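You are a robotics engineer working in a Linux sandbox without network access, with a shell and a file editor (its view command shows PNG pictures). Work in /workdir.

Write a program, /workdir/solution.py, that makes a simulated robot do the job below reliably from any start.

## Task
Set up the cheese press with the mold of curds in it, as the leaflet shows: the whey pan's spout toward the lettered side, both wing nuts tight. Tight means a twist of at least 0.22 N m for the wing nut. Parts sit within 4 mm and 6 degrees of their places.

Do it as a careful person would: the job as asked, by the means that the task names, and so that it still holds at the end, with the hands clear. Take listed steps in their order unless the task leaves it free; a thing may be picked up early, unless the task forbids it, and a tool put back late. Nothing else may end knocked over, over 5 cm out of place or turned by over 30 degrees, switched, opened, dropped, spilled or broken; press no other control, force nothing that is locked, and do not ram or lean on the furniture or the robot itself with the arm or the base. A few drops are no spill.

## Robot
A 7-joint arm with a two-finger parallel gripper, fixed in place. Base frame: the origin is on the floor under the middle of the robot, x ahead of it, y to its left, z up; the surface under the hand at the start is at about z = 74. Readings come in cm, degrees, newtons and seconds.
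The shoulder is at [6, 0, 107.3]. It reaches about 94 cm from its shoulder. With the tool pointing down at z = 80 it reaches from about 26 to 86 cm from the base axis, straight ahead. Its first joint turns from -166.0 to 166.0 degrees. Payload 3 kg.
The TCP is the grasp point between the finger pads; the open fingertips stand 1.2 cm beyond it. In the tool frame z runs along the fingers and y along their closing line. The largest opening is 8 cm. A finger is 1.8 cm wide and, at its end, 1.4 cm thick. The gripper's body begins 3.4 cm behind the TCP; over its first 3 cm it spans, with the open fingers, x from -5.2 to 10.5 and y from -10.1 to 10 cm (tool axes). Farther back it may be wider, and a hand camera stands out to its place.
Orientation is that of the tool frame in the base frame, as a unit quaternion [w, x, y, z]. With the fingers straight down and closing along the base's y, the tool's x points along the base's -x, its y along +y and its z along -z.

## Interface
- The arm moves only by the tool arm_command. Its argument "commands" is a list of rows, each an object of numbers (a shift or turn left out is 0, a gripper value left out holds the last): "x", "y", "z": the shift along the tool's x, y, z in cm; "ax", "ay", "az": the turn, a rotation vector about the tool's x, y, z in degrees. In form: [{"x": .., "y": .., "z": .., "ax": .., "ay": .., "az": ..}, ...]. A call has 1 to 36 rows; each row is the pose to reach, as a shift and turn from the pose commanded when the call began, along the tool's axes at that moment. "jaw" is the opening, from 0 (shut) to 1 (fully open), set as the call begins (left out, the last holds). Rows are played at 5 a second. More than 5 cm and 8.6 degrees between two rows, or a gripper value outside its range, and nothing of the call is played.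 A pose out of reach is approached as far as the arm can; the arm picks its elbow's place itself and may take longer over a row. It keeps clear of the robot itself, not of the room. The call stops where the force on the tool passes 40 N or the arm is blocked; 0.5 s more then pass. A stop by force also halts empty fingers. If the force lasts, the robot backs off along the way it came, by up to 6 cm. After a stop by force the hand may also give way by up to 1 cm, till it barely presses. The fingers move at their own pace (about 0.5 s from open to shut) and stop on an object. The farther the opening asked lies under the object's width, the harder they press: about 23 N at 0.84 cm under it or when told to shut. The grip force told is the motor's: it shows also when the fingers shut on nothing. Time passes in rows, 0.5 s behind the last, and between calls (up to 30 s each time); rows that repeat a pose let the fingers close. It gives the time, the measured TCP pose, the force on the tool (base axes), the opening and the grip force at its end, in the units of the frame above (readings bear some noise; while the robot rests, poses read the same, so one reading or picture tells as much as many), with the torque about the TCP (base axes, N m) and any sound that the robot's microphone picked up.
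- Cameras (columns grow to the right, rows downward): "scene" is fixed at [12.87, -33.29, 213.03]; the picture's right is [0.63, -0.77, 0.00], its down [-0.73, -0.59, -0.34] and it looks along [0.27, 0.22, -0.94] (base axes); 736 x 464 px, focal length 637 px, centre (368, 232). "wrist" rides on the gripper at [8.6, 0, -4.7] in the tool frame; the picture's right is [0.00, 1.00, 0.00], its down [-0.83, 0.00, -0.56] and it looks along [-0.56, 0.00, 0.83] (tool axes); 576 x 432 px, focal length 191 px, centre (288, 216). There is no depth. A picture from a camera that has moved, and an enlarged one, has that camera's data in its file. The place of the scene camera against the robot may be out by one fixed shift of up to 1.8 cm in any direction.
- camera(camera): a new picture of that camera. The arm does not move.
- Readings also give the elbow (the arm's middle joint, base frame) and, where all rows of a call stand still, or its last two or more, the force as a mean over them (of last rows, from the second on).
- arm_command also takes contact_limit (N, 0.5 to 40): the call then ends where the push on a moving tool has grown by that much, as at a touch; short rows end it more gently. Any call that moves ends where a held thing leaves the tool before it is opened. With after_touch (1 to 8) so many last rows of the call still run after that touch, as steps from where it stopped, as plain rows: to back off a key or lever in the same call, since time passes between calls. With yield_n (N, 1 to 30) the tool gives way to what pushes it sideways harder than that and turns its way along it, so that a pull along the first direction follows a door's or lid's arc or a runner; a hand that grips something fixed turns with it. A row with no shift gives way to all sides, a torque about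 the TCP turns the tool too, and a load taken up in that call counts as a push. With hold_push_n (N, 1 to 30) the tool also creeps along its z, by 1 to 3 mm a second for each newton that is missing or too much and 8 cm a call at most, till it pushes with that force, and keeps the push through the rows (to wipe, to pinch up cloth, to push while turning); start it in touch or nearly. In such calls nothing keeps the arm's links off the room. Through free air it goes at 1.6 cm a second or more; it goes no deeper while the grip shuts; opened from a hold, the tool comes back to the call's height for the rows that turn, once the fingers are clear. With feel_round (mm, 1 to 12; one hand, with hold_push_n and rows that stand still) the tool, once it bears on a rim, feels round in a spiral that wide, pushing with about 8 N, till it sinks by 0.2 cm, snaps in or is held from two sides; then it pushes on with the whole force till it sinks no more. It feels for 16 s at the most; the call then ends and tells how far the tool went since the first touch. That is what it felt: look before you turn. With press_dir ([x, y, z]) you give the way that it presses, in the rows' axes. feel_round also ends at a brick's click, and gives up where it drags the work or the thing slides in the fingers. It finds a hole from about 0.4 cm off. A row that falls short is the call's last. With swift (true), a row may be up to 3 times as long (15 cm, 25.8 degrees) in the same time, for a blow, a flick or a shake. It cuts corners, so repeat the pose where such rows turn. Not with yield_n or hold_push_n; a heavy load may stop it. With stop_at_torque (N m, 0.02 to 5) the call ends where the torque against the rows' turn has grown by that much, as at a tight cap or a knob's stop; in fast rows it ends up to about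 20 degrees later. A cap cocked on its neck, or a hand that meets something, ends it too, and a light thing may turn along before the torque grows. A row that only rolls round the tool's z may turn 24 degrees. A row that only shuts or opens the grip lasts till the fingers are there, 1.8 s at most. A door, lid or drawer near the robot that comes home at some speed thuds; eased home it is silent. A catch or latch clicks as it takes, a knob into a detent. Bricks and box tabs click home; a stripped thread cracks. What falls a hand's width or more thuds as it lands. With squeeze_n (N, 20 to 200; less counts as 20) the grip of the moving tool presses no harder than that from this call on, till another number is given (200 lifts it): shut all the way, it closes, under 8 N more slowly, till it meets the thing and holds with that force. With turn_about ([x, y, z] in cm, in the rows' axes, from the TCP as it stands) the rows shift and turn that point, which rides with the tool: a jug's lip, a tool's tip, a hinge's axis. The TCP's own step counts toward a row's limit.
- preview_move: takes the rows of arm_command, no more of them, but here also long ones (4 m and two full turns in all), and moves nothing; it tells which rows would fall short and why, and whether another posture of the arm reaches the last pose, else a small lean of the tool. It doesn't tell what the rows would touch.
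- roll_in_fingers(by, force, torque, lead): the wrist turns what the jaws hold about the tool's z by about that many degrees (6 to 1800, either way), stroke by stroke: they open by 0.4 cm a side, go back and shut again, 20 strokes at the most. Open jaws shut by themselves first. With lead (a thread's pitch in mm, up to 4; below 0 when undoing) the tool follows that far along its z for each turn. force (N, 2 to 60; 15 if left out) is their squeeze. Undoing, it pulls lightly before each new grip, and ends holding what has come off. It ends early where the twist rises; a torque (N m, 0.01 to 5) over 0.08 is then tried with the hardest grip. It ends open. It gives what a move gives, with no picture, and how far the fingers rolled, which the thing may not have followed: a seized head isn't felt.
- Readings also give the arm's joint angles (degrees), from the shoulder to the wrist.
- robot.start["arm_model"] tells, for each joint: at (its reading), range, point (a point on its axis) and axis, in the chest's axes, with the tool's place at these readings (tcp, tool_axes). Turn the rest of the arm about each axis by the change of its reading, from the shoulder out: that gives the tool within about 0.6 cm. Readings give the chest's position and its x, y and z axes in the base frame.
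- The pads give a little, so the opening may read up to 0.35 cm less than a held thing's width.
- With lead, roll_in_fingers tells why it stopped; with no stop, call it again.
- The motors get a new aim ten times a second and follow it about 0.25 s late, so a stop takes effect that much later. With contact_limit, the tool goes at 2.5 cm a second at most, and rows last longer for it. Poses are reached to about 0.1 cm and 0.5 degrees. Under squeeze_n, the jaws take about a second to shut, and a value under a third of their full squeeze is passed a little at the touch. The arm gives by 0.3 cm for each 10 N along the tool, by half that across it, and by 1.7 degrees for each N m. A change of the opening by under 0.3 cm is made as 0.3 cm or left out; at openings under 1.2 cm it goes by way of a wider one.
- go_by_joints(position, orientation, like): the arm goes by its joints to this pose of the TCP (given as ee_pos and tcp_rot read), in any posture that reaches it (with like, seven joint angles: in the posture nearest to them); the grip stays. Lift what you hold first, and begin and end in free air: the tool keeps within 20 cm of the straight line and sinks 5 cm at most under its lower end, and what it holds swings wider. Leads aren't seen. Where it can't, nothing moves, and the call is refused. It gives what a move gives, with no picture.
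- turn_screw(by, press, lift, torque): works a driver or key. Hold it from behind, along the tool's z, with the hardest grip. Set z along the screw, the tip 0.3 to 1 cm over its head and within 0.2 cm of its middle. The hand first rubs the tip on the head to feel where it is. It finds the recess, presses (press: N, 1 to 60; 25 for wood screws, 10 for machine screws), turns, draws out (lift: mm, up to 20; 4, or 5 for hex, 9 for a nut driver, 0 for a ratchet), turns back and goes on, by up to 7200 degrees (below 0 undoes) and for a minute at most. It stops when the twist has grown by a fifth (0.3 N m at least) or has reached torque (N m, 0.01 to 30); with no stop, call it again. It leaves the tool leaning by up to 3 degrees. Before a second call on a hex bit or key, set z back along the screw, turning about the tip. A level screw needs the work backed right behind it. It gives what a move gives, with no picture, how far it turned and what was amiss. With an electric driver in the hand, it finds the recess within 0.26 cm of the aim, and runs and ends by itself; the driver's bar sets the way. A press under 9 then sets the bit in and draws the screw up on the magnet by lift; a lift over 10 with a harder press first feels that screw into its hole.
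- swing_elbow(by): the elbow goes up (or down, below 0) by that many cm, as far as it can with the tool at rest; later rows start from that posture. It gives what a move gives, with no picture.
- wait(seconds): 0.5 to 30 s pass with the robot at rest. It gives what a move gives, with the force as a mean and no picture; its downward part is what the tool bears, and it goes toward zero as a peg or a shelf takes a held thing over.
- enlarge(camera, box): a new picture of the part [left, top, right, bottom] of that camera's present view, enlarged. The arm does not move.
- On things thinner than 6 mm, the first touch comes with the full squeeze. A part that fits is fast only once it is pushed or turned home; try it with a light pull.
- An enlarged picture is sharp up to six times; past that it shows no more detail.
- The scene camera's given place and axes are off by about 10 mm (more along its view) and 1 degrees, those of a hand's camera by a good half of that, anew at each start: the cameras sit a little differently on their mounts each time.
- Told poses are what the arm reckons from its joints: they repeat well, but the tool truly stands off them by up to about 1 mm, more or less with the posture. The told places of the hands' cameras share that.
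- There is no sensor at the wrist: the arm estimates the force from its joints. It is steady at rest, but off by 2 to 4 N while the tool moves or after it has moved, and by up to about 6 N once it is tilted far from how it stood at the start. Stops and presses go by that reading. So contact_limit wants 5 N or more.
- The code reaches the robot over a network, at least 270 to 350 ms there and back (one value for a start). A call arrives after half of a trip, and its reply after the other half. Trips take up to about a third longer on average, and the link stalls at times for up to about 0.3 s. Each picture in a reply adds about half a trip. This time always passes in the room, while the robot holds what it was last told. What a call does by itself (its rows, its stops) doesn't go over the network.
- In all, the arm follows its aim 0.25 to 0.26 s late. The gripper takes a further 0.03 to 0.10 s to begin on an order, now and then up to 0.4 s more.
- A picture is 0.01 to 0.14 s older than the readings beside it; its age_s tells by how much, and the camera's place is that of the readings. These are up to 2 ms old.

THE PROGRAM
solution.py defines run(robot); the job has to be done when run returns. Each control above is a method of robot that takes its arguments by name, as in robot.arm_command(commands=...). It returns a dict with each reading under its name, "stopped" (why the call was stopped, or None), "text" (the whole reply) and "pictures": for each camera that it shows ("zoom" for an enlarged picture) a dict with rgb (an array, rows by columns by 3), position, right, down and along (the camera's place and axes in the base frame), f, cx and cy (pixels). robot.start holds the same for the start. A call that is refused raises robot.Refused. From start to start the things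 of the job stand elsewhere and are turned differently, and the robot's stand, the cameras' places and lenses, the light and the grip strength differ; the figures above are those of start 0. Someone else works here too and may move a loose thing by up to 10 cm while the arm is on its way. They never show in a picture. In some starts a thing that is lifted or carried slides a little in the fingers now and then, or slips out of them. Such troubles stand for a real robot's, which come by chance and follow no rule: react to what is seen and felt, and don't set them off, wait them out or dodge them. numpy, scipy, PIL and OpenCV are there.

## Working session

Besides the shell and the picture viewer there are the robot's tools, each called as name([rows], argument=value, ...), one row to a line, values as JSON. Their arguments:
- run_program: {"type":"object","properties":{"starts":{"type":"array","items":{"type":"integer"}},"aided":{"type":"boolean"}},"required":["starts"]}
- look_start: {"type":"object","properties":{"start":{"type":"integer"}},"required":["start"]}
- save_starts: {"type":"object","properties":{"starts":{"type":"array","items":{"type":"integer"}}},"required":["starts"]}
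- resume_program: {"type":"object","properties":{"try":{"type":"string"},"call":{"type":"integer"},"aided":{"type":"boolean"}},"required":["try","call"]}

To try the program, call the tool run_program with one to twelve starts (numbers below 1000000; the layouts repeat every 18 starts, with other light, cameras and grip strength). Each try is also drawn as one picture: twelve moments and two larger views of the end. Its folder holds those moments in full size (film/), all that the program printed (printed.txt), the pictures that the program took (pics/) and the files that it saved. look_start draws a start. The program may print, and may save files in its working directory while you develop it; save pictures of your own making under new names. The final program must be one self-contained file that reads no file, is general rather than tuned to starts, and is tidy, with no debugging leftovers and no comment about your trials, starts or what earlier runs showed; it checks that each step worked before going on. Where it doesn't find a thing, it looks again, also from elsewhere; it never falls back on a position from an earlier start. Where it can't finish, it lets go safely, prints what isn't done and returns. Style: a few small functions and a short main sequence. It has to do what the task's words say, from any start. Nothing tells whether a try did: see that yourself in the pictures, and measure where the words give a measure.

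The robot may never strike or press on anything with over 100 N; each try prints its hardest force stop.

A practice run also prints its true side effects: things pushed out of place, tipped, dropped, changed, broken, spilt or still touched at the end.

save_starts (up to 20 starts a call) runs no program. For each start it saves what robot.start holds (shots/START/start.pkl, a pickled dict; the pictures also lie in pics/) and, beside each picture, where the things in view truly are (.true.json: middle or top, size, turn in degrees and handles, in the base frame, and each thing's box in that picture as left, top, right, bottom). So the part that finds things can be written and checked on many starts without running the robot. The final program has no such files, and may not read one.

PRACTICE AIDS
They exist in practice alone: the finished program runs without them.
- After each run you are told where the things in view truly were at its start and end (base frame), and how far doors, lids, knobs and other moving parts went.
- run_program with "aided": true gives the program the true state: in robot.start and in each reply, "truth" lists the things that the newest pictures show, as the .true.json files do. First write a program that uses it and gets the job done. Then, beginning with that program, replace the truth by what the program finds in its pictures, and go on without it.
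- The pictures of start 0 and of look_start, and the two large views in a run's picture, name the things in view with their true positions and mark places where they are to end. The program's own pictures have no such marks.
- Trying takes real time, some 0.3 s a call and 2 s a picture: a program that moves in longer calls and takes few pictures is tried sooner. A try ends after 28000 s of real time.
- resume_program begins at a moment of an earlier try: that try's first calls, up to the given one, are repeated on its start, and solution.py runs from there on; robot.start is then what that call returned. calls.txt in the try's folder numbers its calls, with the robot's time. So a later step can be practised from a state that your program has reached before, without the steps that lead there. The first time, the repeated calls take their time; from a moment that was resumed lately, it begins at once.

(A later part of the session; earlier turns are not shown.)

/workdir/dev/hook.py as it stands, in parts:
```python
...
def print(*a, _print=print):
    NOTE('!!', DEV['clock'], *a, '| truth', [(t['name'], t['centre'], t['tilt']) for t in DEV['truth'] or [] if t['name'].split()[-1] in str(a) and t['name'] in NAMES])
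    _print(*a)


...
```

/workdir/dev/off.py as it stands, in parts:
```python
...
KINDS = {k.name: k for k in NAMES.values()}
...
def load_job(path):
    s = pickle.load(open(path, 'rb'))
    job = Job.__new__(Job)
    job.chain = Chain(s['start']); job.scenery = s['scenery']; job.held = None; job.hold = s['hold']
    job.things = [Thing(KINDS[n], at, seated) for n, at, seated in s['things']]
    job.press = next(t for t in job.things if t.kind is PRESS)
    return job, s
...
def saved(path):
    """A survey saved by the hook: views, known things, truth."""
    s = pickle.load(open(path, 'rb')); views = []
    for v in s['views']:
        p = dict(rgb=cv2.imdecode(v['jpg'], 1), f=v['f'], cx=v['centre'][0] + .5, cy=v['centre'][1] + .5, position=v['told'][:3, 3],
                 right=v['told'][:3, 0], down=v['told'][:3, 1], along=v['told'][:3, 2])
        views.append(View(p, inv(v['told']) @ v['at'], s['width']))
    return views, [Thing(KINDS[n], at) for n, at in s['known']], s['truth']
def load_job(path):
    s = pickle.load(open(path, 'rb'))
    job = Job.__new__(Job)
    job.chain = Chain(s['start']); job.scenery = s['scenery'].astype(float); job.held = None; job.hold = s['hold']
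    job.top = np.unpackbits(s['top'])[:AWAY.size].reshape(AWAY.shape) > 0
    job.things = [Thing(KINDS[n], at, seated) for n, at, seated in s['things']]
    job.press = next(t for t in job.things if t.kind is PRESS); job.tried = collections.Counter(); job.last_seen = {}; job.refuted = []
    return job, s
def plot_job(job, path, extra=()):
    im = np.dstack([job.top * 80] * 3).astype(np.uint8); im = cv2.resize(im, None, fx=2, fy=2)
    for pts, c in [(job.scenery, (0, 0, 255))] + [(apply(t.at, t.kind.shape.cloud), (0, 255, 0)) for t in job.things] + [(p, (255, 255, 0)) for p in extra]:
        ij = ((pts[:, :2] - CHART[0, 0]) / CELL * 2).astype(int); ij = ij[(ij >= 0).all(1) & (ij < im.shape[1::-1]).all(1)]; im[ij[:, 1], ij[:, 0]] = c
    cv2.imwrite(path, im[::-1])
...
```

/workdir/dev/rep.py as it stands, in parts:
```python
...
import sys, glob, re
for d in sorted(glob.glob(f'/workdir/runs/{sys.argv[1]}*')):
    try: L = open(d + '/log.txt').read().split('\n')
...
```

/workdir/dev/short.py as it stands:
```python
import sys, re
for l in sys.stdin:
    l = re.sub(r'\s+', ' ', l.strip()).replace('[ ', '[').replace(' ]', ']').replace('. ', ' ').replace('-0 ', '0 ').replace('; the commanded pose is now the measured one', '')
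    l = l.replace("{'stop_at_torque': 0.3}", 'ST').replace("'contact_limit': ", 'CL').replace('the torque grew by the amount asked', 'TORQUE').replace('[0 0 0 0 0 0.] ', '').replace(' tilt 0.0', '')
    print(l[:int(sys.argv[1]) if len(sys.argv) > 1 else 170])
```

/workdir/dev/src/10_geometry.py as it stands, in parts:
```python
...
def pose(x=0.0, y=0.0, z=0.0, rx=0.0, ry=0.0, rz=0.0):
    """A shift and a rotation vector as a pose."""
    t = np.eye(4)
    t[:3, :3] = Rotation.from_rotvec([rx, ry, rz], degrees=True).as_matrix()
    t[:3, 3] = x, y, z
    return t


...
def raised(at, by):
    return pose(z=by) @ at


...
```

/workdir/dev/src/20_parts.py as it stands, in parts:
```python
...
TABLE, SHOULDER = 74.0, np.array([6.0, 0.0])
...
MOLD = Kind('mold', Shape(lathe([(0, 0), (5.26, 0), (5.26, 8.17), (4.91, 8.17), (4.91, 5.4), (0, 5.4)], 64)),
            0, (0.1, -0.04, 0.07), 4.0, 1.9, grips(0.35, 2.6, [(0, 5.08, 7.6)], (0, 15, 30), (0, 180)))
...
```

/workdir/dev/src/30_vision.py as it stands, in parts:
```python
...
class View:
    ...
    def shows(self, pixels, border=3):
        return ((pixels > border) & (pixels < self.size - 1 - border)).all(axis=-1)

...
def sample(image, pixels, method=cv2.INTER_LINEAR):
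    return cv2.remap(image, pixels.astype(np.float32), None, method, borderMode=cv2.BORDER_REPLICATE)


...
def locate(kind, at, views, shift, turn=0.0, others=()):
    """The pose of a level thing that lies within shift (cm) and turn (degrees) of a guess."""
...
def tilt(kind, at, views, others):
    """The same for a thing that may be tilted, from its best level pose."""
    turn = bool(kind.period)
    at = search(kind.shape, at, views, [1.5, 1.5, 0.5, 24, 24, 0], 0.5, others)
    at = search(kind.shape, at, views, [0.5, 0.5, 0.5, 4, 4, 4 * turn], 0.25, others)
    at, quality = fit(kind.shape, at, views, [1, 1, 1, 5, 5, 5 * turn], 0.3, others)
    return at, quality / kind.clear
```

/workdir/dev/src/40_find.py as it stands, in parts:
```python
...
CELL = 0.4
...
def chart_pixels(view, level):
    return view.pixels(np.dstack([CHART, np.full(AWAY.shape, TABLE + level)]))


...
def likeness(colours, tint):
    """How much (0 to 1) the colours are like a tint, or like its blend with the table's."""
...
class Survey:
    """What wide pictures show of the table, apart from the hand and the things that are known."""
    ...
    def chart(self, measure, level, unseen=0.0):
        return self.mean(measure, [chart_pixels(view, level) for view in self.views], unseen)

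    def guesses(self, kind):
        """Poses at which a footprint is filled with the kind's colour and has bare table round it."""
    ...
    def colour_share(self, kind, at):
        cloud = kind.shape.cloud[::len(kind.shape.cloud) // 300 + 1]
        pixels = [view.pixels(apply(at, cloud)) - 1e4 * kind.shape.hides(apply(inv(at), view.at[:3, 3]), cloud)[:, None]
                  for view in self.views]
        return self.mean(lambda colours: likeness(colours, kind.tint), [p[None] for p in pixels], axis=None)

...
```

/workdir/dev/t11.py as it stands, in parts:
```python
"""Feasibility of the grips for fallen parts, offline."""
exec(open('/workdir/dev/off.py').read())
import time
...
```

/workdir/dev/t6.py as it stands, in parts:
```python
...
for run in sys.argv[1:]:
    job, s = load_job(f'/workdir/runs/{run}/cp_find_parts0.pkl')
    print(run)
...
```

View /workdir/dev/a.png

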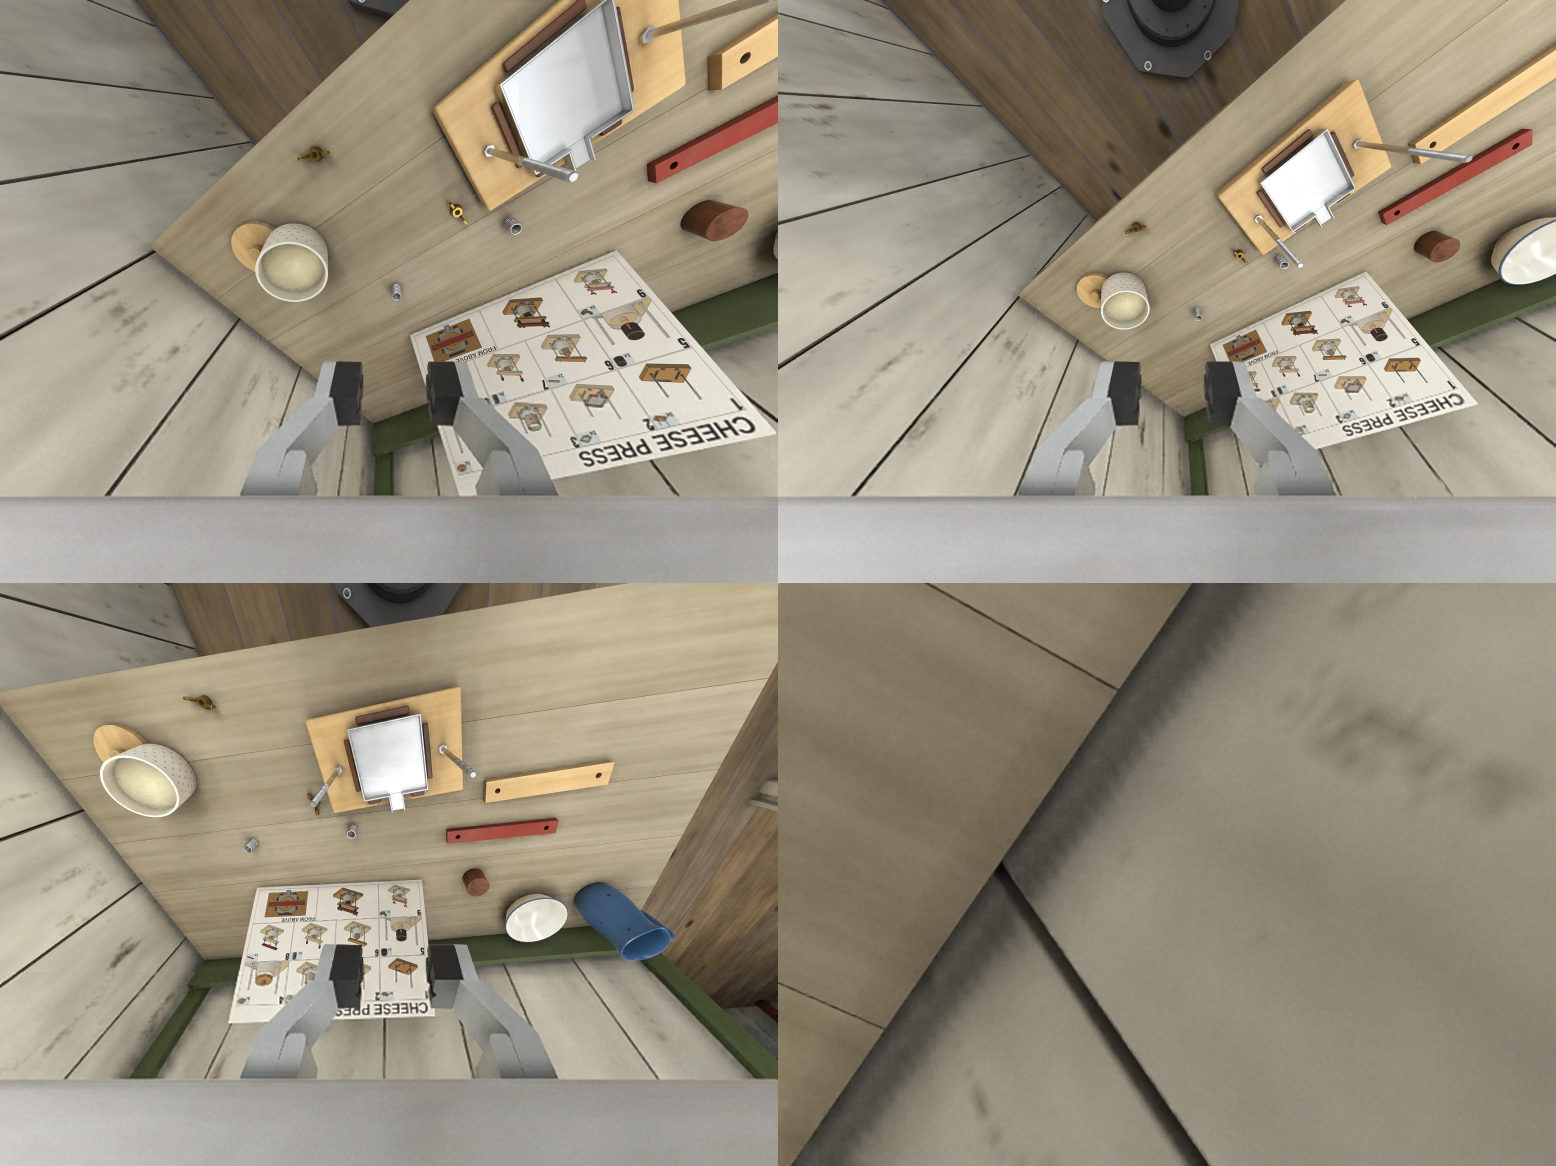

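```bash
cd /workdir; L=runs/042_start91/log.txt; n=$(grep -n 'passed its limit' $L | head -1| cut -d: -f1); sed -n "$((n-14)),$((n+14))p" $L | python3 dev/short.py 260; echo; L=runs/042_start95/log.txt; n=$(grep -n 'top bar is not where' $L | head -1| cut -d: -f1); sed -n "$((n-8)),$((n+22))p" $L | python3 dev/short.py 200
```

```text
fit p40 whey pan q 0.74 at [9.39 54.19 76.9] tilt 0.79 moved [0.01 0 -0.13 0.75 0.02 0.27] err [0.07 -0.01 0.1] 0.3 true tilt 1
#65 130s arm 10 [5.43 -0.04 -25.62 0 0 -0.] -> [12.83 59.02 105.36] F [-2.6 1.6 1.6] M [-0.18 -0.1 -0.24] w 0.26 27.1 [82 13 4 104 -12 71 -51]
#66 138s arm 36 [23.38 3.46 4.96 -29.64 -6.19 174.02] -> [29.64 41.65 105.42] F [-0.1 1.7 1.2] M [-0.33 0.27 0.03] w 0.26 27.0 [69 -13 -10 136 6 52 89]
#67 142s arm 12 [-3.52 -1.97 -0.58 -1.6 3.5 32.56] -> [31.48 38.08 105.43] F [0.3 -0.2 1.] M [-0.21 0.19 -0.02] w 0.26 27.4 [65 -17 -11 142 9 50 115]
#68 143s go_ 0 -> [31.58 37.99 105.43] F [-1.4 -0.4 -0.8] M [-0.18 0 -0.01] w 0.26 27.2 [51 -17 2 142 14 51 111]
fit p41 whey pan q 0.77 at [37.1 40.26 103.1] tilt 1.03 moved [0.04 0.01 -0.05 0.38 0 -0.2] err [0.11 -0.06 0.2] -0.3 true tilt 1
fit p41 whey pan q 0.78 at [37.1 40.27 103.11] tilt 1.1 moved [0.05 0 -0.07 0.45 0.03 -0.17] err [0.1 -0.06 0.21] -0.3 true tilt 1
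fit p42 cheese press q 0.95 at [37.15 40.23 74.] moved [-0.02 0.02 0 0 0 -0.04] err [0.12 -0.07 0.] -0.7 true tilt 0
> put
#71 155s arm 36 [-4.82 -0.06 22.93 -1.07 -0.05 0.16] {CL12} -> [31.47 38.01 81.95] F [-2.3 1.5 -2.9] M [-0.29 -0.06 0.1] w 0.26 26.7 [50 14 8 147 35 13 91]
fit p43 cheese press q 0.95 at [37.17 40.22 74.] moved [-0.02 -0.02 0 0 0 0.07] err [0.14 -0.09 0.] -0.6 true tilt 0
fit p44 whey pan q 0.79 at [37.07 40.23 79.75] tilt 0.31 moved [0 0 -0.02 -0.01 -0.03 -0.03] err [0.19 -0.12 0.05] 0.2 true tilt 0
fit p44 whey pan q 0.78 at [37.07 40.23 79.75] tilt 0.34 moved [0 0 -0.02 0.02 -0.01 -0.04] err [0.19 -0.12 0.05] 0.3 true tilt 0
#74 157s arm 2 [-0.27 0.07 0.95 -0.16 -0.24 -0.21] {CL12} -> [31.62 37.96 81.01] F [-0.5 1.2 1.3] M [-0.46 -0.04 0.05] w 0.26 27.0 90
#75 159s arm 5 [-0.35 -0.03 1.66 0 0 -0.] {CL7} -> [31.6 37.97 79.64] F [-1.5 0.4 -0.9] M [-0.46 0.1 -0.22] w 0.26 26.9 88 stopped in row 5: the force on the tool passed its limit at
seat whey pan 0.08
#76 161s arm 2 {'jaw': 0.25} -> [31.6 37.98 79.65] F [-0.8 1.1 0.2] M [-0.42 -0.03 -0.19] w 1.98 0.2 88
#77 162s arm 4 [1.01 0.12 -4.9 0 0 -0.] -> [31.53 37.99 84.69] F [-0.1 1.4 -0.1] M [-0.39 -0.06 -0.1] w 1.98 0.0 96
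fit p45 cheese press q 0.95 at [37.16 40.23 74.] moved [0.02 0 0 0 0 -0.03] err [0.13 -0.07 0.] -0.6 true tilt 0
fit p46 whey pan q 0.72 at [37.19 40.23 77.38] moved [0.01 -0.02 0 0 0 -0.08] err [0.11 -0.12 -0.02] 0.2 true tilt 0
== checkpoint put1 call 79 clock 162.3 real 251
> reach mold g1 seat cost 0.0 sw 0
#80 166s arm 7 [3.9 0.45 -18.84 0 0 0.] -> [31.57 37.92 103.86] F [-2.1 0.1 1.2] M [-0.23 -0.08 -0.1] w 1.98 0.1 110
#81 172s arm 23 [-38.5 11.34 -7.51 10.9 -7.62 -96.4] -> [57.5 6.38 103.66] F [-1.6 1.1 0.9] M [-0.31 -0.08 -0.08] w 1.98 0.1 [32 -3 -25 127 -1 56 -22]
#82 174s go_ 0 -> [57.37 6.39 103.72] F [-0.5 0.6 2.] M [-0.34 0.05 -0.16] w 1.98 0.0 [17 -3 -10 127 0 56 -23]
#83 175s go_ 0 -> [57.37 6.4 103.73] F [-0.4 0.4 1.9] M [-0.33 0.06 -0.15] w 1.98 0.1 [17 -3 -10 127 -1 56 -23]
#84 177s arm 2 {'jaw': 0.33} -> [57.37 6.4 103.73] F [0.2 1.1 1.8] M [-0.4 0.18 -0.16] w 2.57 0.0 -22
fit p47 cheese mold q 0.93 at [60.03 1.94 74.] moved [-0.02 0.04 0 0 0 0.] err [0.13 -0.06 0.] -0.0 true tilt 0
#86 185s arm 33 [0 0.03 16.18 0.08 0.09 -0.16] {CL12} -> [57.38 6.36 87.49] F [0 2.2 0.7] M [-0.42 0.02 -0.22] w 2.57 0.1 [16 14 -9 134 4 33 -26]

#241 491s arm 36 [-33.61 18.61 -7.51 58.65 -10.98 -141.78] -> [34.98 76.56 103.81] F [0.7 -0.2 0.9] M [-0.06 0.17 0.26] w 3.98 0.0 [54 39 20 80 -28 33 -134]
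#242 494s arm 12 [1.37 -7.58 2.63 4.67 7.29 -27.12] -> [31.6 83.92 103.87] F [2.1 0.7 0.6] M [-0.12 0.22 0.4] w 3.98 0.0 [60 51 21 63 -34 30 -156]
#243 496s go_ 0 -> [31.62 83.83 103.86] F [0.3 0.8 1.1] M [-0.03 0.04 0.08] w 3.98 0.2 [80 49 -10 65 5 27 -175]
#244 498s go_ 0 -> [31.64 83.88 103.84] F [1.1 2.5 1.] M [-0.14 0.02 0.09] w 3.98 0.0 [87 51 -21 64 19 28 -182]
#245 499s arm 2 {'jaw': 0.88} -> [31.62 83.88 103.83] F [1.1 2.6 1.] M [-0.15 0.03 0.1] w 6.98 0.1 -182
fit p104 top bar q 0.94 at [35.88 78.48 74.] moved [0.01 -0.01 0 0 0 0.07] err [-0.12 0.08 0.] -0.3 true tilt 0
#247 510s arm 36 [-14.17 0.12 16.85 0.14 0.13 -0.21] {CL12} -> [31.75 83.8 81.83] F [0.4 2.3 -1.4] M [-0.12 0.11 0.05] w 6.98 0.1 [82 72 -14 57 19 12 -182]
fit p105 top bar q 0.25 at [36.15 79.14 74.] moved [-0.01 0.22 0 0 0 1.63] err [2.65 -4.86 0.] 0.5 true tilt 0
!! 509.7 Again: the top bar is not where it was | truth [('pressure bar', [35.2, 46.5, 89.9], 0), ('top bar', [33.5, 84.0, 74.8], 0)]
> recover
#249 512s arm 2 {'jaw': 0.88} -> [31.72 83.8 81.82] F [0.3 2.3 -1.5] M [-0.1 0.1 0.06] w 6.98 0.1 -183
#250 514s arm 8 [14.12 0 -16.88 0 0 -0.] -> [31.66 83.69 103.82] F [0.6 2.1 -0.1] M [-0.06 0 0.13] w 6.98 0.0 [86 50 -20 65 18 27 -182]
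> seek top bar
#251 522s arm 36 [-9.96 5.81 -17.84 -49.46 -8.27 153.11] -> [29.82 63.81 111.04] F [0 2 0.8] M [-0.19 -0.03 0.03] w 6.98 0.2 [114 32 -57 85 28 74 -34]
#252 525s arm 9 [2.22 0.24 -1 -1 4.05 18.59] -> [29.52 61.57 111.83] F [1.2 -1.5 0.1] M [0.17 0.18 0.13] w 6.98 0.0 [116 31 -62 86 28 80 -16]
#253 527s go_ 0 -> [29.6 61.6 111.98] F [0.4 1.1 -2.3] M [-0.17 0.08 0.13] w 6.98 0.0 [92 21 -28 86 10 76 -6]
#254 529s go_ 0 -> [29.63 61.63 112.01] F [-0.8 0.5 1.] M [-0.04 -0.05 0.08] w 6.98 0.0 [68 19 1 86 0 75 0]
SURVEY 3
FIND top bar [32.39 86.32] 158 err 0.12 TRUE [([32.4, 86.2, 74.8], 0)] 0
!! 528.6 Again: the top bar cannot be reached | truth [('pressure bar', [35.2, 46.5, 89.9], 0), ('top bar', [32.4, 86.2, 74.8], 0)]
> recover
#262 536s arm 2 {'jaw': 0.88} -> [29.61 61.64 111.98] F [-0.9 0.6 1.] M [-0.03 -0.07 0.07] w 6.98 0.1 0
> seek top bar
#263 537s arm 2 [0.04 0 0.05 0.13 0.14 0.12] -> [29.56 61.62 111.95] F [-1.3 2 0.5] M [-0.2 -0.15 0.03] w 6.98 0.0 0
SURVEY 4
FIND top bar [32.38 86.26] 158 err 0.06 TRUE [([32.4, 86.2, 74.8], 0)] 0
#271 546s arm 19 [0.13 4.39 1.92 -0.37 0.05 86.24] -> [25.42 63.07 109.95] F [1.3 1.2 0.3] M [-0.23 0.04 0.12] w 6.98 0.2 [77 19 -5 89 2 72 89]
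#279 555s arm 20 [0.05 0.03 0.03 0.05 0.08 -90.29] -> [25.4 63.12 109.92] F [-0.2 0.1 0.4] M [-0.07 -0.04 0.06] w 6.98 0.0 [69 19 4 88 -1 72 1]
#287 564s arm 20 [0.09 -0.04 0 0.09 0.03 -90.11] -> [25.41 62.95 109.96] F [0.2 0.5 0.8] M [-0.05 0.22 0.1] w 6.98 0.1 [59 20 16 89 -6 72 -87]
#288 565s go_ 0 -> [25.4 63.07 109.94] F [0 0.6 -0.4] M [-0.22 0.08 0.02] w 6.98 0.1 [71 19 2 89 -1 72 -90]
SURVEY 5
```

```bash
cd /workdir; L=runs/042_start97/log.txt; n=$(grep -n 'no room' $L | head -1| cut -d: -f1); sed -n "$((n-50)),$((n+8))p" $L | python3 dev/short.py 220; tail -12 $L | python3 dev/short.py 220
```

```text
#463 957s arm 19 [0 0 0.07 0 0 204.05] {'stop_at_torque': 0.5} -> [33.56 48.96 98.1] F [0 0.1 1.] M [-0.03 -0.06 -0.04] w 2.89 0.1 [59 8 2 122 0 49 60]
#464 959s arm 2 {'jaw': 0.85} -> [33.57 48.96 98.1] F [-0.2 0.3 1.1] M [-0.05 -0.04 -0.03] w 6.78 0.1 60
twist -0.01 96.2
> turn_nut
fit p185 wing nut q 0.88 at [33.54 49.04 96.15] moved [0.1 -0.09 -0.05 0 0 1.01] err [-0.16 0.14 0.05] 0.3 true tilt 0
#466 962s arm 11 [0 0 0 0 0 -202.72] -> [33.61 48.93 97.99] F [1.1 1.1 1.] M [-0.19 0.19 0.01] w 6.78 0.1 [46 9 14 122 -3 50 -141]
#467 963s arm 1 [0.01 0.01 0 -0.29 -0.27 0.02] -> [33.61 48.93 98.03] F [1.5 1.3 2.4] M [-0.19 0.22 0.01] w 6.78 0.0 -141
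#468 967s arm 2 {'jaw': 0.38} -> [33.6 48.94 98.02] F [1 1.1 1.1] M [-0.11 0.11 -0.02] w 2.89 0.1 -140
#469 972s arm 18 [0 0 0.07 0 0 202.61] {'stop_at_torque': 0.5} -> [33.66 48.96 98.] F [1.6 -1.2 0.7] M [-0.02 -0.03 0.05] w 2.89 0.3 [57 9 4 122 -1 50 60]
#470 973s arm 2 {'jaw': 0.85} -> [33.66 48.95 98.] F [0.3 0.6 0.6] M [0 -0.01 -0.01] w 6.78 0.0 60
twist 0.06 96.15
> turn_nut
fit p186 wing nut q 0.88 at [33.54 49.05 96.1] moved [0.1 -0.1 -0.05 0 0 -0.52] err [-0.16 0.15 0.1] 0.2 true tilt 0
#472 977s arm 11 [0 0 0 0 0 -204.37] -> [33.63 48.92 97.98] F [1.1 1.4 0.5] M [-0.12 0.16 -0.07] w 6.78 0.0 [45 9 16 122 -4 50 -142]
#473 978s arm 1 [-0.05 -0.01 -0.01 0.12 0.11 -0.03] -> [33.61 48.93 98.01] F [1.2 0.7 0.8] M [-0.09 0.12 -0.01] w 6.78 0.1 -142
#474 981s arm 2 {'jaw': 0.38} -> [33.6 48.93 97.99] F [0.6 1.2 1.8] M [-0.11 0.06 0.01] w 2.89 0.0 -142
#475 986s arm 19 [0 0 0.07 0 0 204.52] {'stop_at_torque': 0.5} -> [33.58 48.9 97.92] F [1.5 0.7 0.7] M [-0.09 0 0.01] w 2.89 0.2 [60 8 1 122 0 50 60]
#476 987s arm 2 {'jaw': 0.85} -> [33.54 48.91 97.92] F [-0.2 1.1 0.9] M [-0.11 -0.01 -0.06] w 6.78 0.1 60
twist 0.07 96.1
> turn_nut
fit p187 wing nut q 0.89 at [33.54 49.03 96.04] moved [0.09 -0.11 -0.06 0 0 -0.3] err [-0.16 0.13 0.04] -0.1 true tilt 0
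#478 991s arm 11 [0 0 0 0 0 -204.35] -> [33.52 48.92 97.92] F [2.2 -0.3 1.5] M [0.03 0.21 -0.06] w 6.78 0.1 [47 9 14 122 -3 49 -143]
#479 992s arm 1 [0.05 0 -0.02 0.29 -0.02 0.02] -> [33.53 48.93 97.89] F [1.8 0.2 1.2] M [-0.01 0.11 -0.02] w 6.78 0.0 -142
#480 995s arm 2 {'jaw': 0.38} -> [33.62 48.96 97.95] F [1.2 0.5 0.5] M [-0.01 0.15 -0.02] w 2.89 0.1 -143
#481 1000s arm 19 [0 0 0.07 0 0 204.23] {'stop_at_torque': 0.5} -> [33.55 48.96 97.88] F [1 -0.7 1.4] M [0.07 0.07 0.01] w 2.89 0.2 [57 8 3 122 -1 49 60]
#482 1001s arm 2 {'jaw': 0.85} -> [33.58 48.97 97.89] F [1 -0.2 1.3] M [0.06 0.1 0.06] w 6.78 0.1 60
twist -0.05 96.04
> turn_nut
fit p188 wing nut q 0.88 at [33.54 49.05 95.99] moved [0.02 -0.09 -0.05 0 0 -0.16] err [-0.16 0.15 0.09] 0.3 true tilt 0
#484 1005s arm 11 [0 0 0 0 0 -201.57] -> [33.58 48.94 97.86] F [0.5 0.9 1.] M [0.02 0.08 -0.02] w 6.78 0.0 [45 9 16 122 -3 50 -140]
#485 1006s arm 1 [0.04 0.05 0.02 0 -0.24 0.07] -> [33.59 48.93 97.87] F [0.6 1.2 0.2] M [-0.07 0.11 -0.07] w 6.78 0.1 -140
#486 1009s arm 2 {'jaw': 0.38} -> [33.66 48.92 97.88] F [0.8 1.1 1.8] M [0.03 0.09 0.03] w 2.89 0.1 -140
#487 1014s arm 18 [0 0 0.07 0 0 201.64] {'stop_at_torque': 0.5} -> [33.68 48.92 97.8] F [1.9 0.5 1.2] M [-0.11 0.25 0.03] w 2.89 0.1 [62 9 -1 122 1 49 59]
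#488 1015s arm 2 {'jaw': 0.85} -> [33.68 48.92 97.8] F [1.9 0.5 1.] M [-0.12 0.23 -0.01] w 6.78 0.0 59
twist 0.04 95.99
== checkpoint run_down9 call 488 clock 1015.3 real 881
> reach wing nut g3 park cost 10.2 sw 0
#489 1017s arm 3 [0 0 -5.83 0 0 -0.] -> [33.66 48.93 103.63] F [-0.1 0.5 1.4] M [-0.14 -0.05 -0.08] w 6.78 0.0 59
#490 1021s arm 17 [-30.07 2.84 -0.08 -6.88 10.65 65.51] -> [63.7 52.06 103.48] F [-0.4 0.8 1.5] M [-0.16 0.01 0.07] w 6.78 0.0 [44 47 -8 55 19 77 99]
#491 1022s arm 2 {'jaw': 0.85} -> [63.7 52.06 103.52] F [-0.4 0.7 1.5] M [-0.17 0 0.1] w 6.78 0.0 99
fit p189 wing nut q 0.68 at [65.28 53.07 74.] moved [-0.02 0.04 0 0 0 0.04] err [0.08 -0.13 0.9] -1.2 true tilt 106
#493 1033s arm 36 [-4.08 1.99 21.8 -0.65 -0.33 2.05] {CL12} -> [65.15 53.47 81.34] F [-0.3 1.1 1.2] M [-0.1 0.04 0.06] w 6.78 0.1 [43 66 -6 53 20 59 98]
fit p190 wing nut q 0.71 at [65.27 53.01 74.] moved [-0.02 -0.05 0 0 0 1.05] err [0.07 -0.19 0.9] -2.1 true tilt 106
#495 1036s arm 8 [-0.73 -0.05 3.45 -0.27 0.34 0.82] {CL12} -> [65.14 53.41 77.85] F [-0.5 0.9 1.3] M [-0.09 0.02 0.13] w 6.78 0.0 [43 70 -6 52 21 56 98]
#496 1038s arm 5 [-0.52 0 2.45 0 0 -0.] {CL8} -> [65.14 53.41 75.41] F [1 0.3 3.7] M [-0.18 0.25 0.16] w 6.78 0.0 98
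#497 1040s arm 2 {'jaw': 0.0, 'squeeze_n': 20} -> [65.15 53.41 75.41] F [0.1 0.3 4.1] M [-0.11 0.14 0.13] w 4.67 20.9 98
#498 1042s arm 3 [0.62 0 -2.93 0 0 0.] -> [65.07 53.37 78.28] F [-0.1 0.6 0.6] M [0.02 -0.01 -0.07] w 4.67 20.8 98
fit p191 wing nut q 0.65 at [65.24 53.05 76.95] tilt 0.48 moved [0.03 -0.02 0.05 -0.39 0.35 0.26] err [0.04 -0.15 0.85] -3.5 true tilt 106
fit p191 wing nut q 0.87 at [65.2 53.16 76.97] tilt 5.52 moved [0.04 -0.06 0 -2.06 -1.84 0.51] err [0 -0.04 0.87] -4.0 true tilt 106
> park
!! 1041.5 Again: there is no room to set the wing nut down | truth [('wing nut', [65.2, 53.2, 77.7], 106), ('wing nut', [33.7, 48.9, 97.1], 0)]
> recover
#500 1047s arm 2 {'jaw': 0.0} -> [65.1 53.38 78.32] F [-0.4 1 0.9] M [-0.04 -0.06 -0.06] w 4.67 21.5 98
> park
!! 1046.8 Again: there is no room to set the wing nut down | truth [('wing nut', [65.2, 53.2, 77.7], 106), ('wing nut', [33.7, 48.9, 97.1], 0)]
> recover
#501 1051s arm 2 {'jaw': 0.0} -> [65.1 53.38 78.32] F [-0.3 1 0.8] M [-0.03 -0.05 -0.05] w 4.67 21.1 98
> park
!! 1051.3 Again: there is no room to set the wing nut down | truth [('wing nut', [65.2, 53.2, 77.7], 106), ('wing nut', [33.7, 48.9, 97.1], 0)]
#514 1113s arm 2 {'jaw': 0.0} -> [65.1 53.38 78.32] F [-0.5 1.1 0.9] M [0.01 -0.03 -0.05] w 4.67 20.9 98
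> park
!! 1113.3 Again: there is no room to set the wing nut down | truth [('wing nut', [65.2, 53.2, 77.7], 105), ('wing nut', [33.7, 48.9, 97.1], 0)]
!! 1113.3 Not done: the wing nut is not in its place | truth [('wing nut', [65.2, 53.2, 77.7], 105), ('wing nut', [33.7, 48.9, 97.1], 0)]
> withdraw
> recover
#515 1118s arm 2 {'jaw': 0.0} -> [65.1 53.38 78.32] F [-0.4 0.9 0.9] M [0.03 -0.04 -0.07] w 4.67 20.9 98
> park
#516 1124s arm 6 [-0.63 0 2.9 0 0 -0.] {CL7} -> [65.14 53.39 75.39] F [-0.1 1.6 2.3] M [-0.17 -0.01 0.12] w 4.67 20.9 98
#517 1126s arm 2 {'jaw': 0.85} -> [65.14 53.39 75.39] F [0.5 1.2 4.] M [-0.13 -0.03 0.09] w 6.78 0.1 98
#518 1128s arm 11 [6.01 0.03 -27.76 0 0 0.] -> [65.12 53.42 103.76] F [0.4 0.2 1.6] M [0.03 0.13 -0.06] w 6.78 0.1 [43 54 -9 41 20 82 104]
#519 1134s arm 26 [-10.31 -37.14 -17.79 11.8 -8.12 -109.94] -> [35.77 26.74 118.95] F [0.5 -0.2 1.5] M [0.03 0.11 0.04] w 6.78 0.1 [52 -29 -8 130 -4 79 3]
```

```bash
cd /workdir; cat > dev/t23.py <<'E'
exec(open('/workdir/dev/off.py').read())
ims=[]
for d in sorted(glob.glob(f'runs/{sys.argv[1]}*'), key=lambda d:int(d.split('start')[1])):
    job,s=load_job(d+'/cp_find_parts0.pkl'); plot_job(job,'dev/b.png')
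    im=cv2.resize(cv2.imread('dev/b.png'),None,fx=0.36,fy=0.36,interpolation=cv2.INTER_AREA)
    cv2.putText(im,d.split('start')[1],(5,15),0,0.5,(255,255,255)); ims.append(cv2.copyMakeBorder(im,1,1,1,1,0,value=(255,255,255)))
while len(ims)%6: ims.append(0*ims[0])
cv2.imwrite('dev/a.png',np.vstack([np.hstack(ims[i:i+6]) for i in range(0,len(ims),6)]))
E
python3 dev/t23.py 042
cat > dev/t24.py <<'E'
exec(open('/workdir/dev/off.py').read())
run=sys.argv[1]; kind=KINDS[sys.argv[2]]
job,s=load_job(f'runs/{run}/cp_find_parts0.pkl')
for n in sys.argv[3:]:
    views,known,truth=saved(f'runs/{run}/sv{n}.pkl'); sv=Survey(views,known); sv.top=job.top
    print(n,[(round(float(v),2),at[:2,3]) for v,at in sv.guesses(kind)])
E
python3 dev/t24.py 042_start98 mold 3 4 5 9
```

```text
3 [(0.34, array([101.2,  -3.6])), (0.3, array([ 94.4, -10.4])), (0.28, array([ 84.8, -19.6])), (0.17, array([76.8, -4.8])), (0.16, array([ 62.8, -15.2]))]
4 []
5 [(0.39, array([50. , 79.2])), (0.39, array([51.6, 82.4])), (0.31, array([ 90.4, -14.4])), (0.25, array([ 84.8, -19.6])), (0.18, array([76.8, -3.6]))]
9 [(0.5, array([49.2, 80.4])), (0.46, array([ 83.6, -20.8])), (0.3, array([95.2, -9.6]))]
```

View /workdir/dev/a.png

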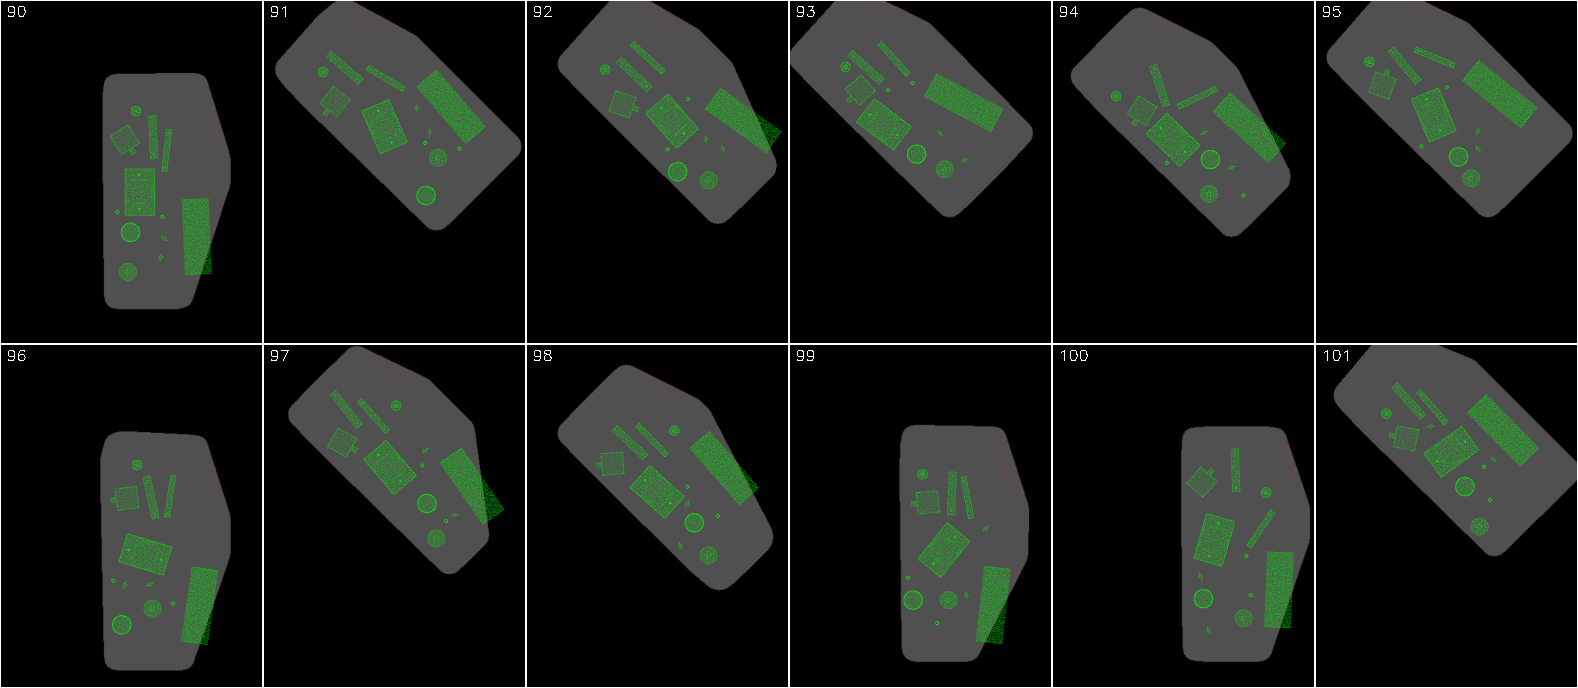

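```bash
cd /workdir; cat > dev/t25.py <<'E'
exec(open('/workdir/dev/off.py').read())
ims=[]
for run in sys.argv[1:]:
    d=glob.glob(f'runs/*_start{run}')[-1]
    job,s=load_job(d+'/cp_find_parts0.pkl')
    views,known,truth=saved(d+'/sv2.pkl'); sv=Survey(views,known)
    tot=0;cnt=1e-3
    for v,c in zip(views,sv.covers):
        p=chart_pixels(v,0); m=(v.shows(p)*(sample(c,p)==0))[...,None]
        tot=tot+sample(np.ascontiguousarray(v.rgb[...,::-1]),p)*m.astype(float); cnt=cnt+m
    im=np.uint8(tot/cnt).copy()
    cs=cv2.findContours(np.uint8(job.top),cv2.RETR_EXTERNAL,cv2.CHAIN_APPROX_NONE)[0]
    cv2.drawContours(im,cs,-1,(0,0,255),1)
    r=cv2.minAreaRect(cs[0]); print(run,np.array(r[1])*CELL,r[2])
    im=im[::-1].copy(); cv2.putText(im,run,(5,15),0,0.5,(255,255,255)); ims.append(im)
while len(ims)%4: ims.append(0*ims[0])
cv2.imwrite('dev/a.png',np.vstack([np.hstack(ims[i:i+4]) for i in range(0,len(ims),4)]))
E
python3 dev/t25.py 90 91 92 94 97 98 100 101
```

```text
90 [ 70.8 130.8] -0.0
91 [ 71.84 133.22] 45.0
92 [ 71.28 132.65] 45.0
94 [ 71.56 130.96] 45.0
97 [ 71.28 130.67] 45.0
98 [ 70.99 130.67] 45.0
100 [130.4  71.2] 90.0
101 [ 72.12 133.5 ] 45.0
```

View /workdir/dev/a.png

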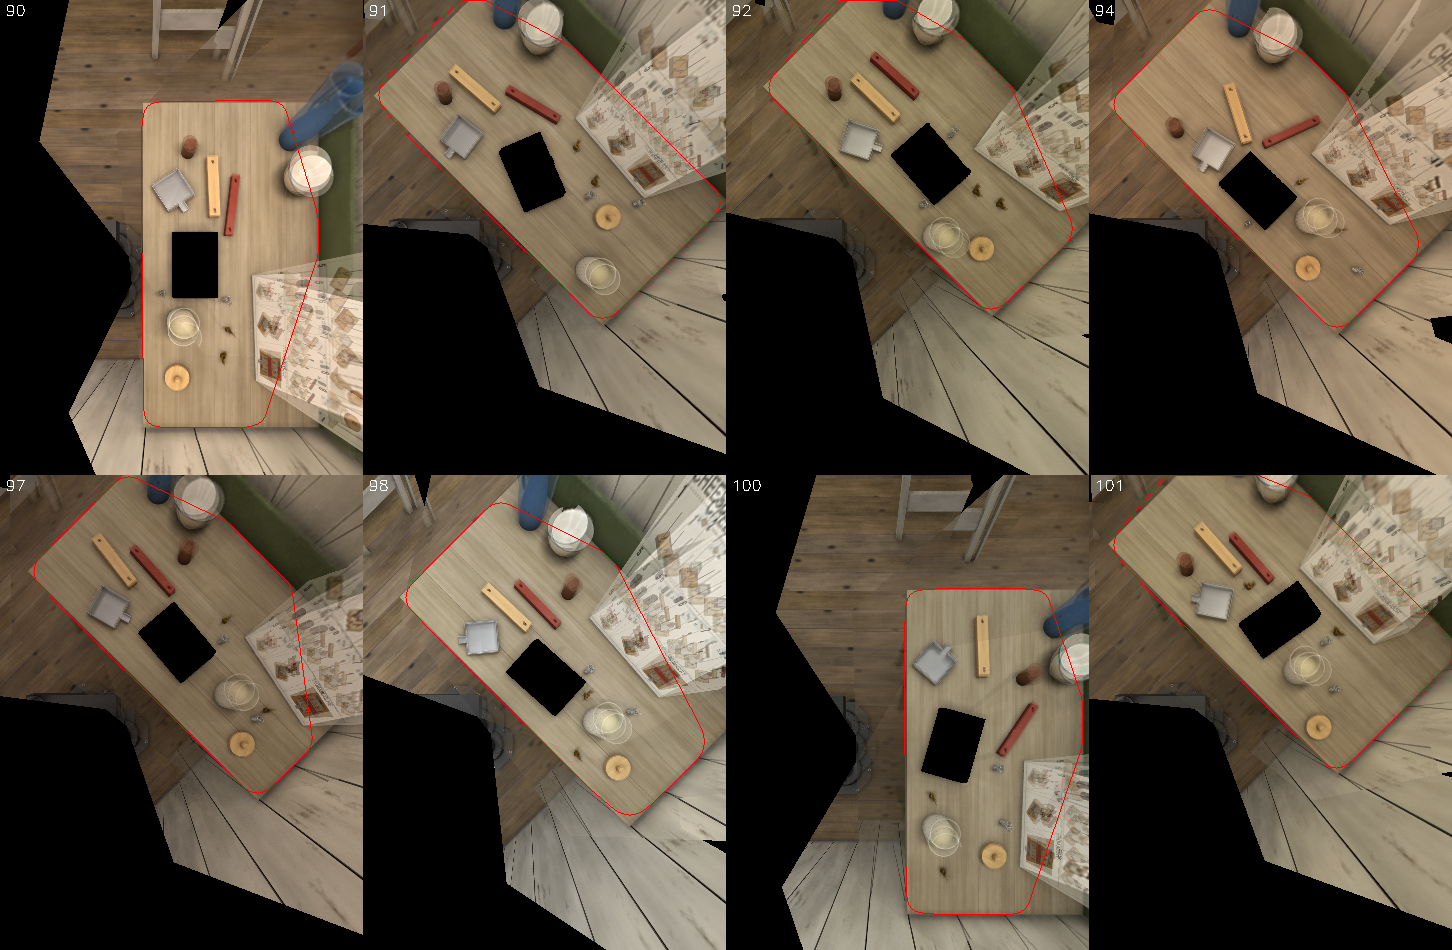

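```bash
cd /workdir; cat > dev/t26.py <<'E'
exec(open('/workdir/dev/off.py').read())
import time
run='042_start98'; kind=MOLD
job,s=load_job(f'runs/{run}/cp_find_parts0.pkl')
ims=[]
for n in (3,5,9):
    views,known,truth=saved(f'runs/{run}/sv{n}.pkl'); sv=Survey(views,known); sv.top=job.top
    alike = sv.chart(lambda c: likeness(c, kind.tint), kind.level); bare=sv.chart(bareness, kind.level, 0.8)
    ims.append(np.uint8(255*np.dstack([alike,bare*0.5,job.top*0.3]))[::-1][150:400,100:])
    for sh in (2.6,4,6):
        t0=time.time(); at,q=locate(kind,pose(76.8,-4.8,TABLE),views,sh,0,sv.known)
        print(n,sh,at[:2,3],q,sv.colour_share(kind,at),round(time.time()-t0,2))
    at,q=locate(kind,pose(71.4,-3.4,TABLE),views,2,0,sv.known); print('true',at[:2,3],q,sv.colour_share(kind,at))
    t0=time.time(); at,q=tilt(kind,raised(at,1),views,sv.known); print('tilt',at[:3,3],np.degrees(np.arccos(at[2,2])),q,sv.colour_share(kind,at),round(time.time()-t0,2))
cv2.imwrite('dev/a.png',cv2.resize(np.hstack(ims),None,fx=2,fy=2))
E
python3 dev/t26.py
```

```text
3 2.6 [74.68 -4.46] 0.19194550812244415 0.26680544 0.1
3 4 [72.3  -3.31] 0.3730344772338867 0.42309818 0.1
3 6 [72.28 -3.31] 0.35016387701034546 0.42116112 0.1
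true [72.3 -3.3] 0.363640159368515 0.4245821
tilt [71.5  -4.14 75.04] 11.745330527395085 0.9397886395454407 0.5465237 0.55
5 2.6 [74.8  -3.03] 0.24114565551280975 0.27861017 0.1
5 4 [72.42 -2.94] 0.4038601219654083 0.4134266 0.1
5 6 [72.28 -3.16] 0.4089035391807556 0.39215875 0.1
true [72.02 -2.99] 0.40893056988716125 0.4116954
tilt [71.6  -4.11 74.96] 11.738158385298515 0.955305278301239 0.49690798 0.51
9 2.6 [75.11 -5.56] 0.16501538455486298 0.24574888 0.09
9 4 [72.56 -3.71] 0.32203754782676697 0.39285055 0.1
9 6 [72.56 -3.71] 0.3181956708431244 0.39258242 0.1
true [72.56 -3.71] 0.3178238868713379 0.39206803
tilt [71.57 -4.18 74.98] 11.887241748450437 0.9548546671867371 0.51232606 0.51
```

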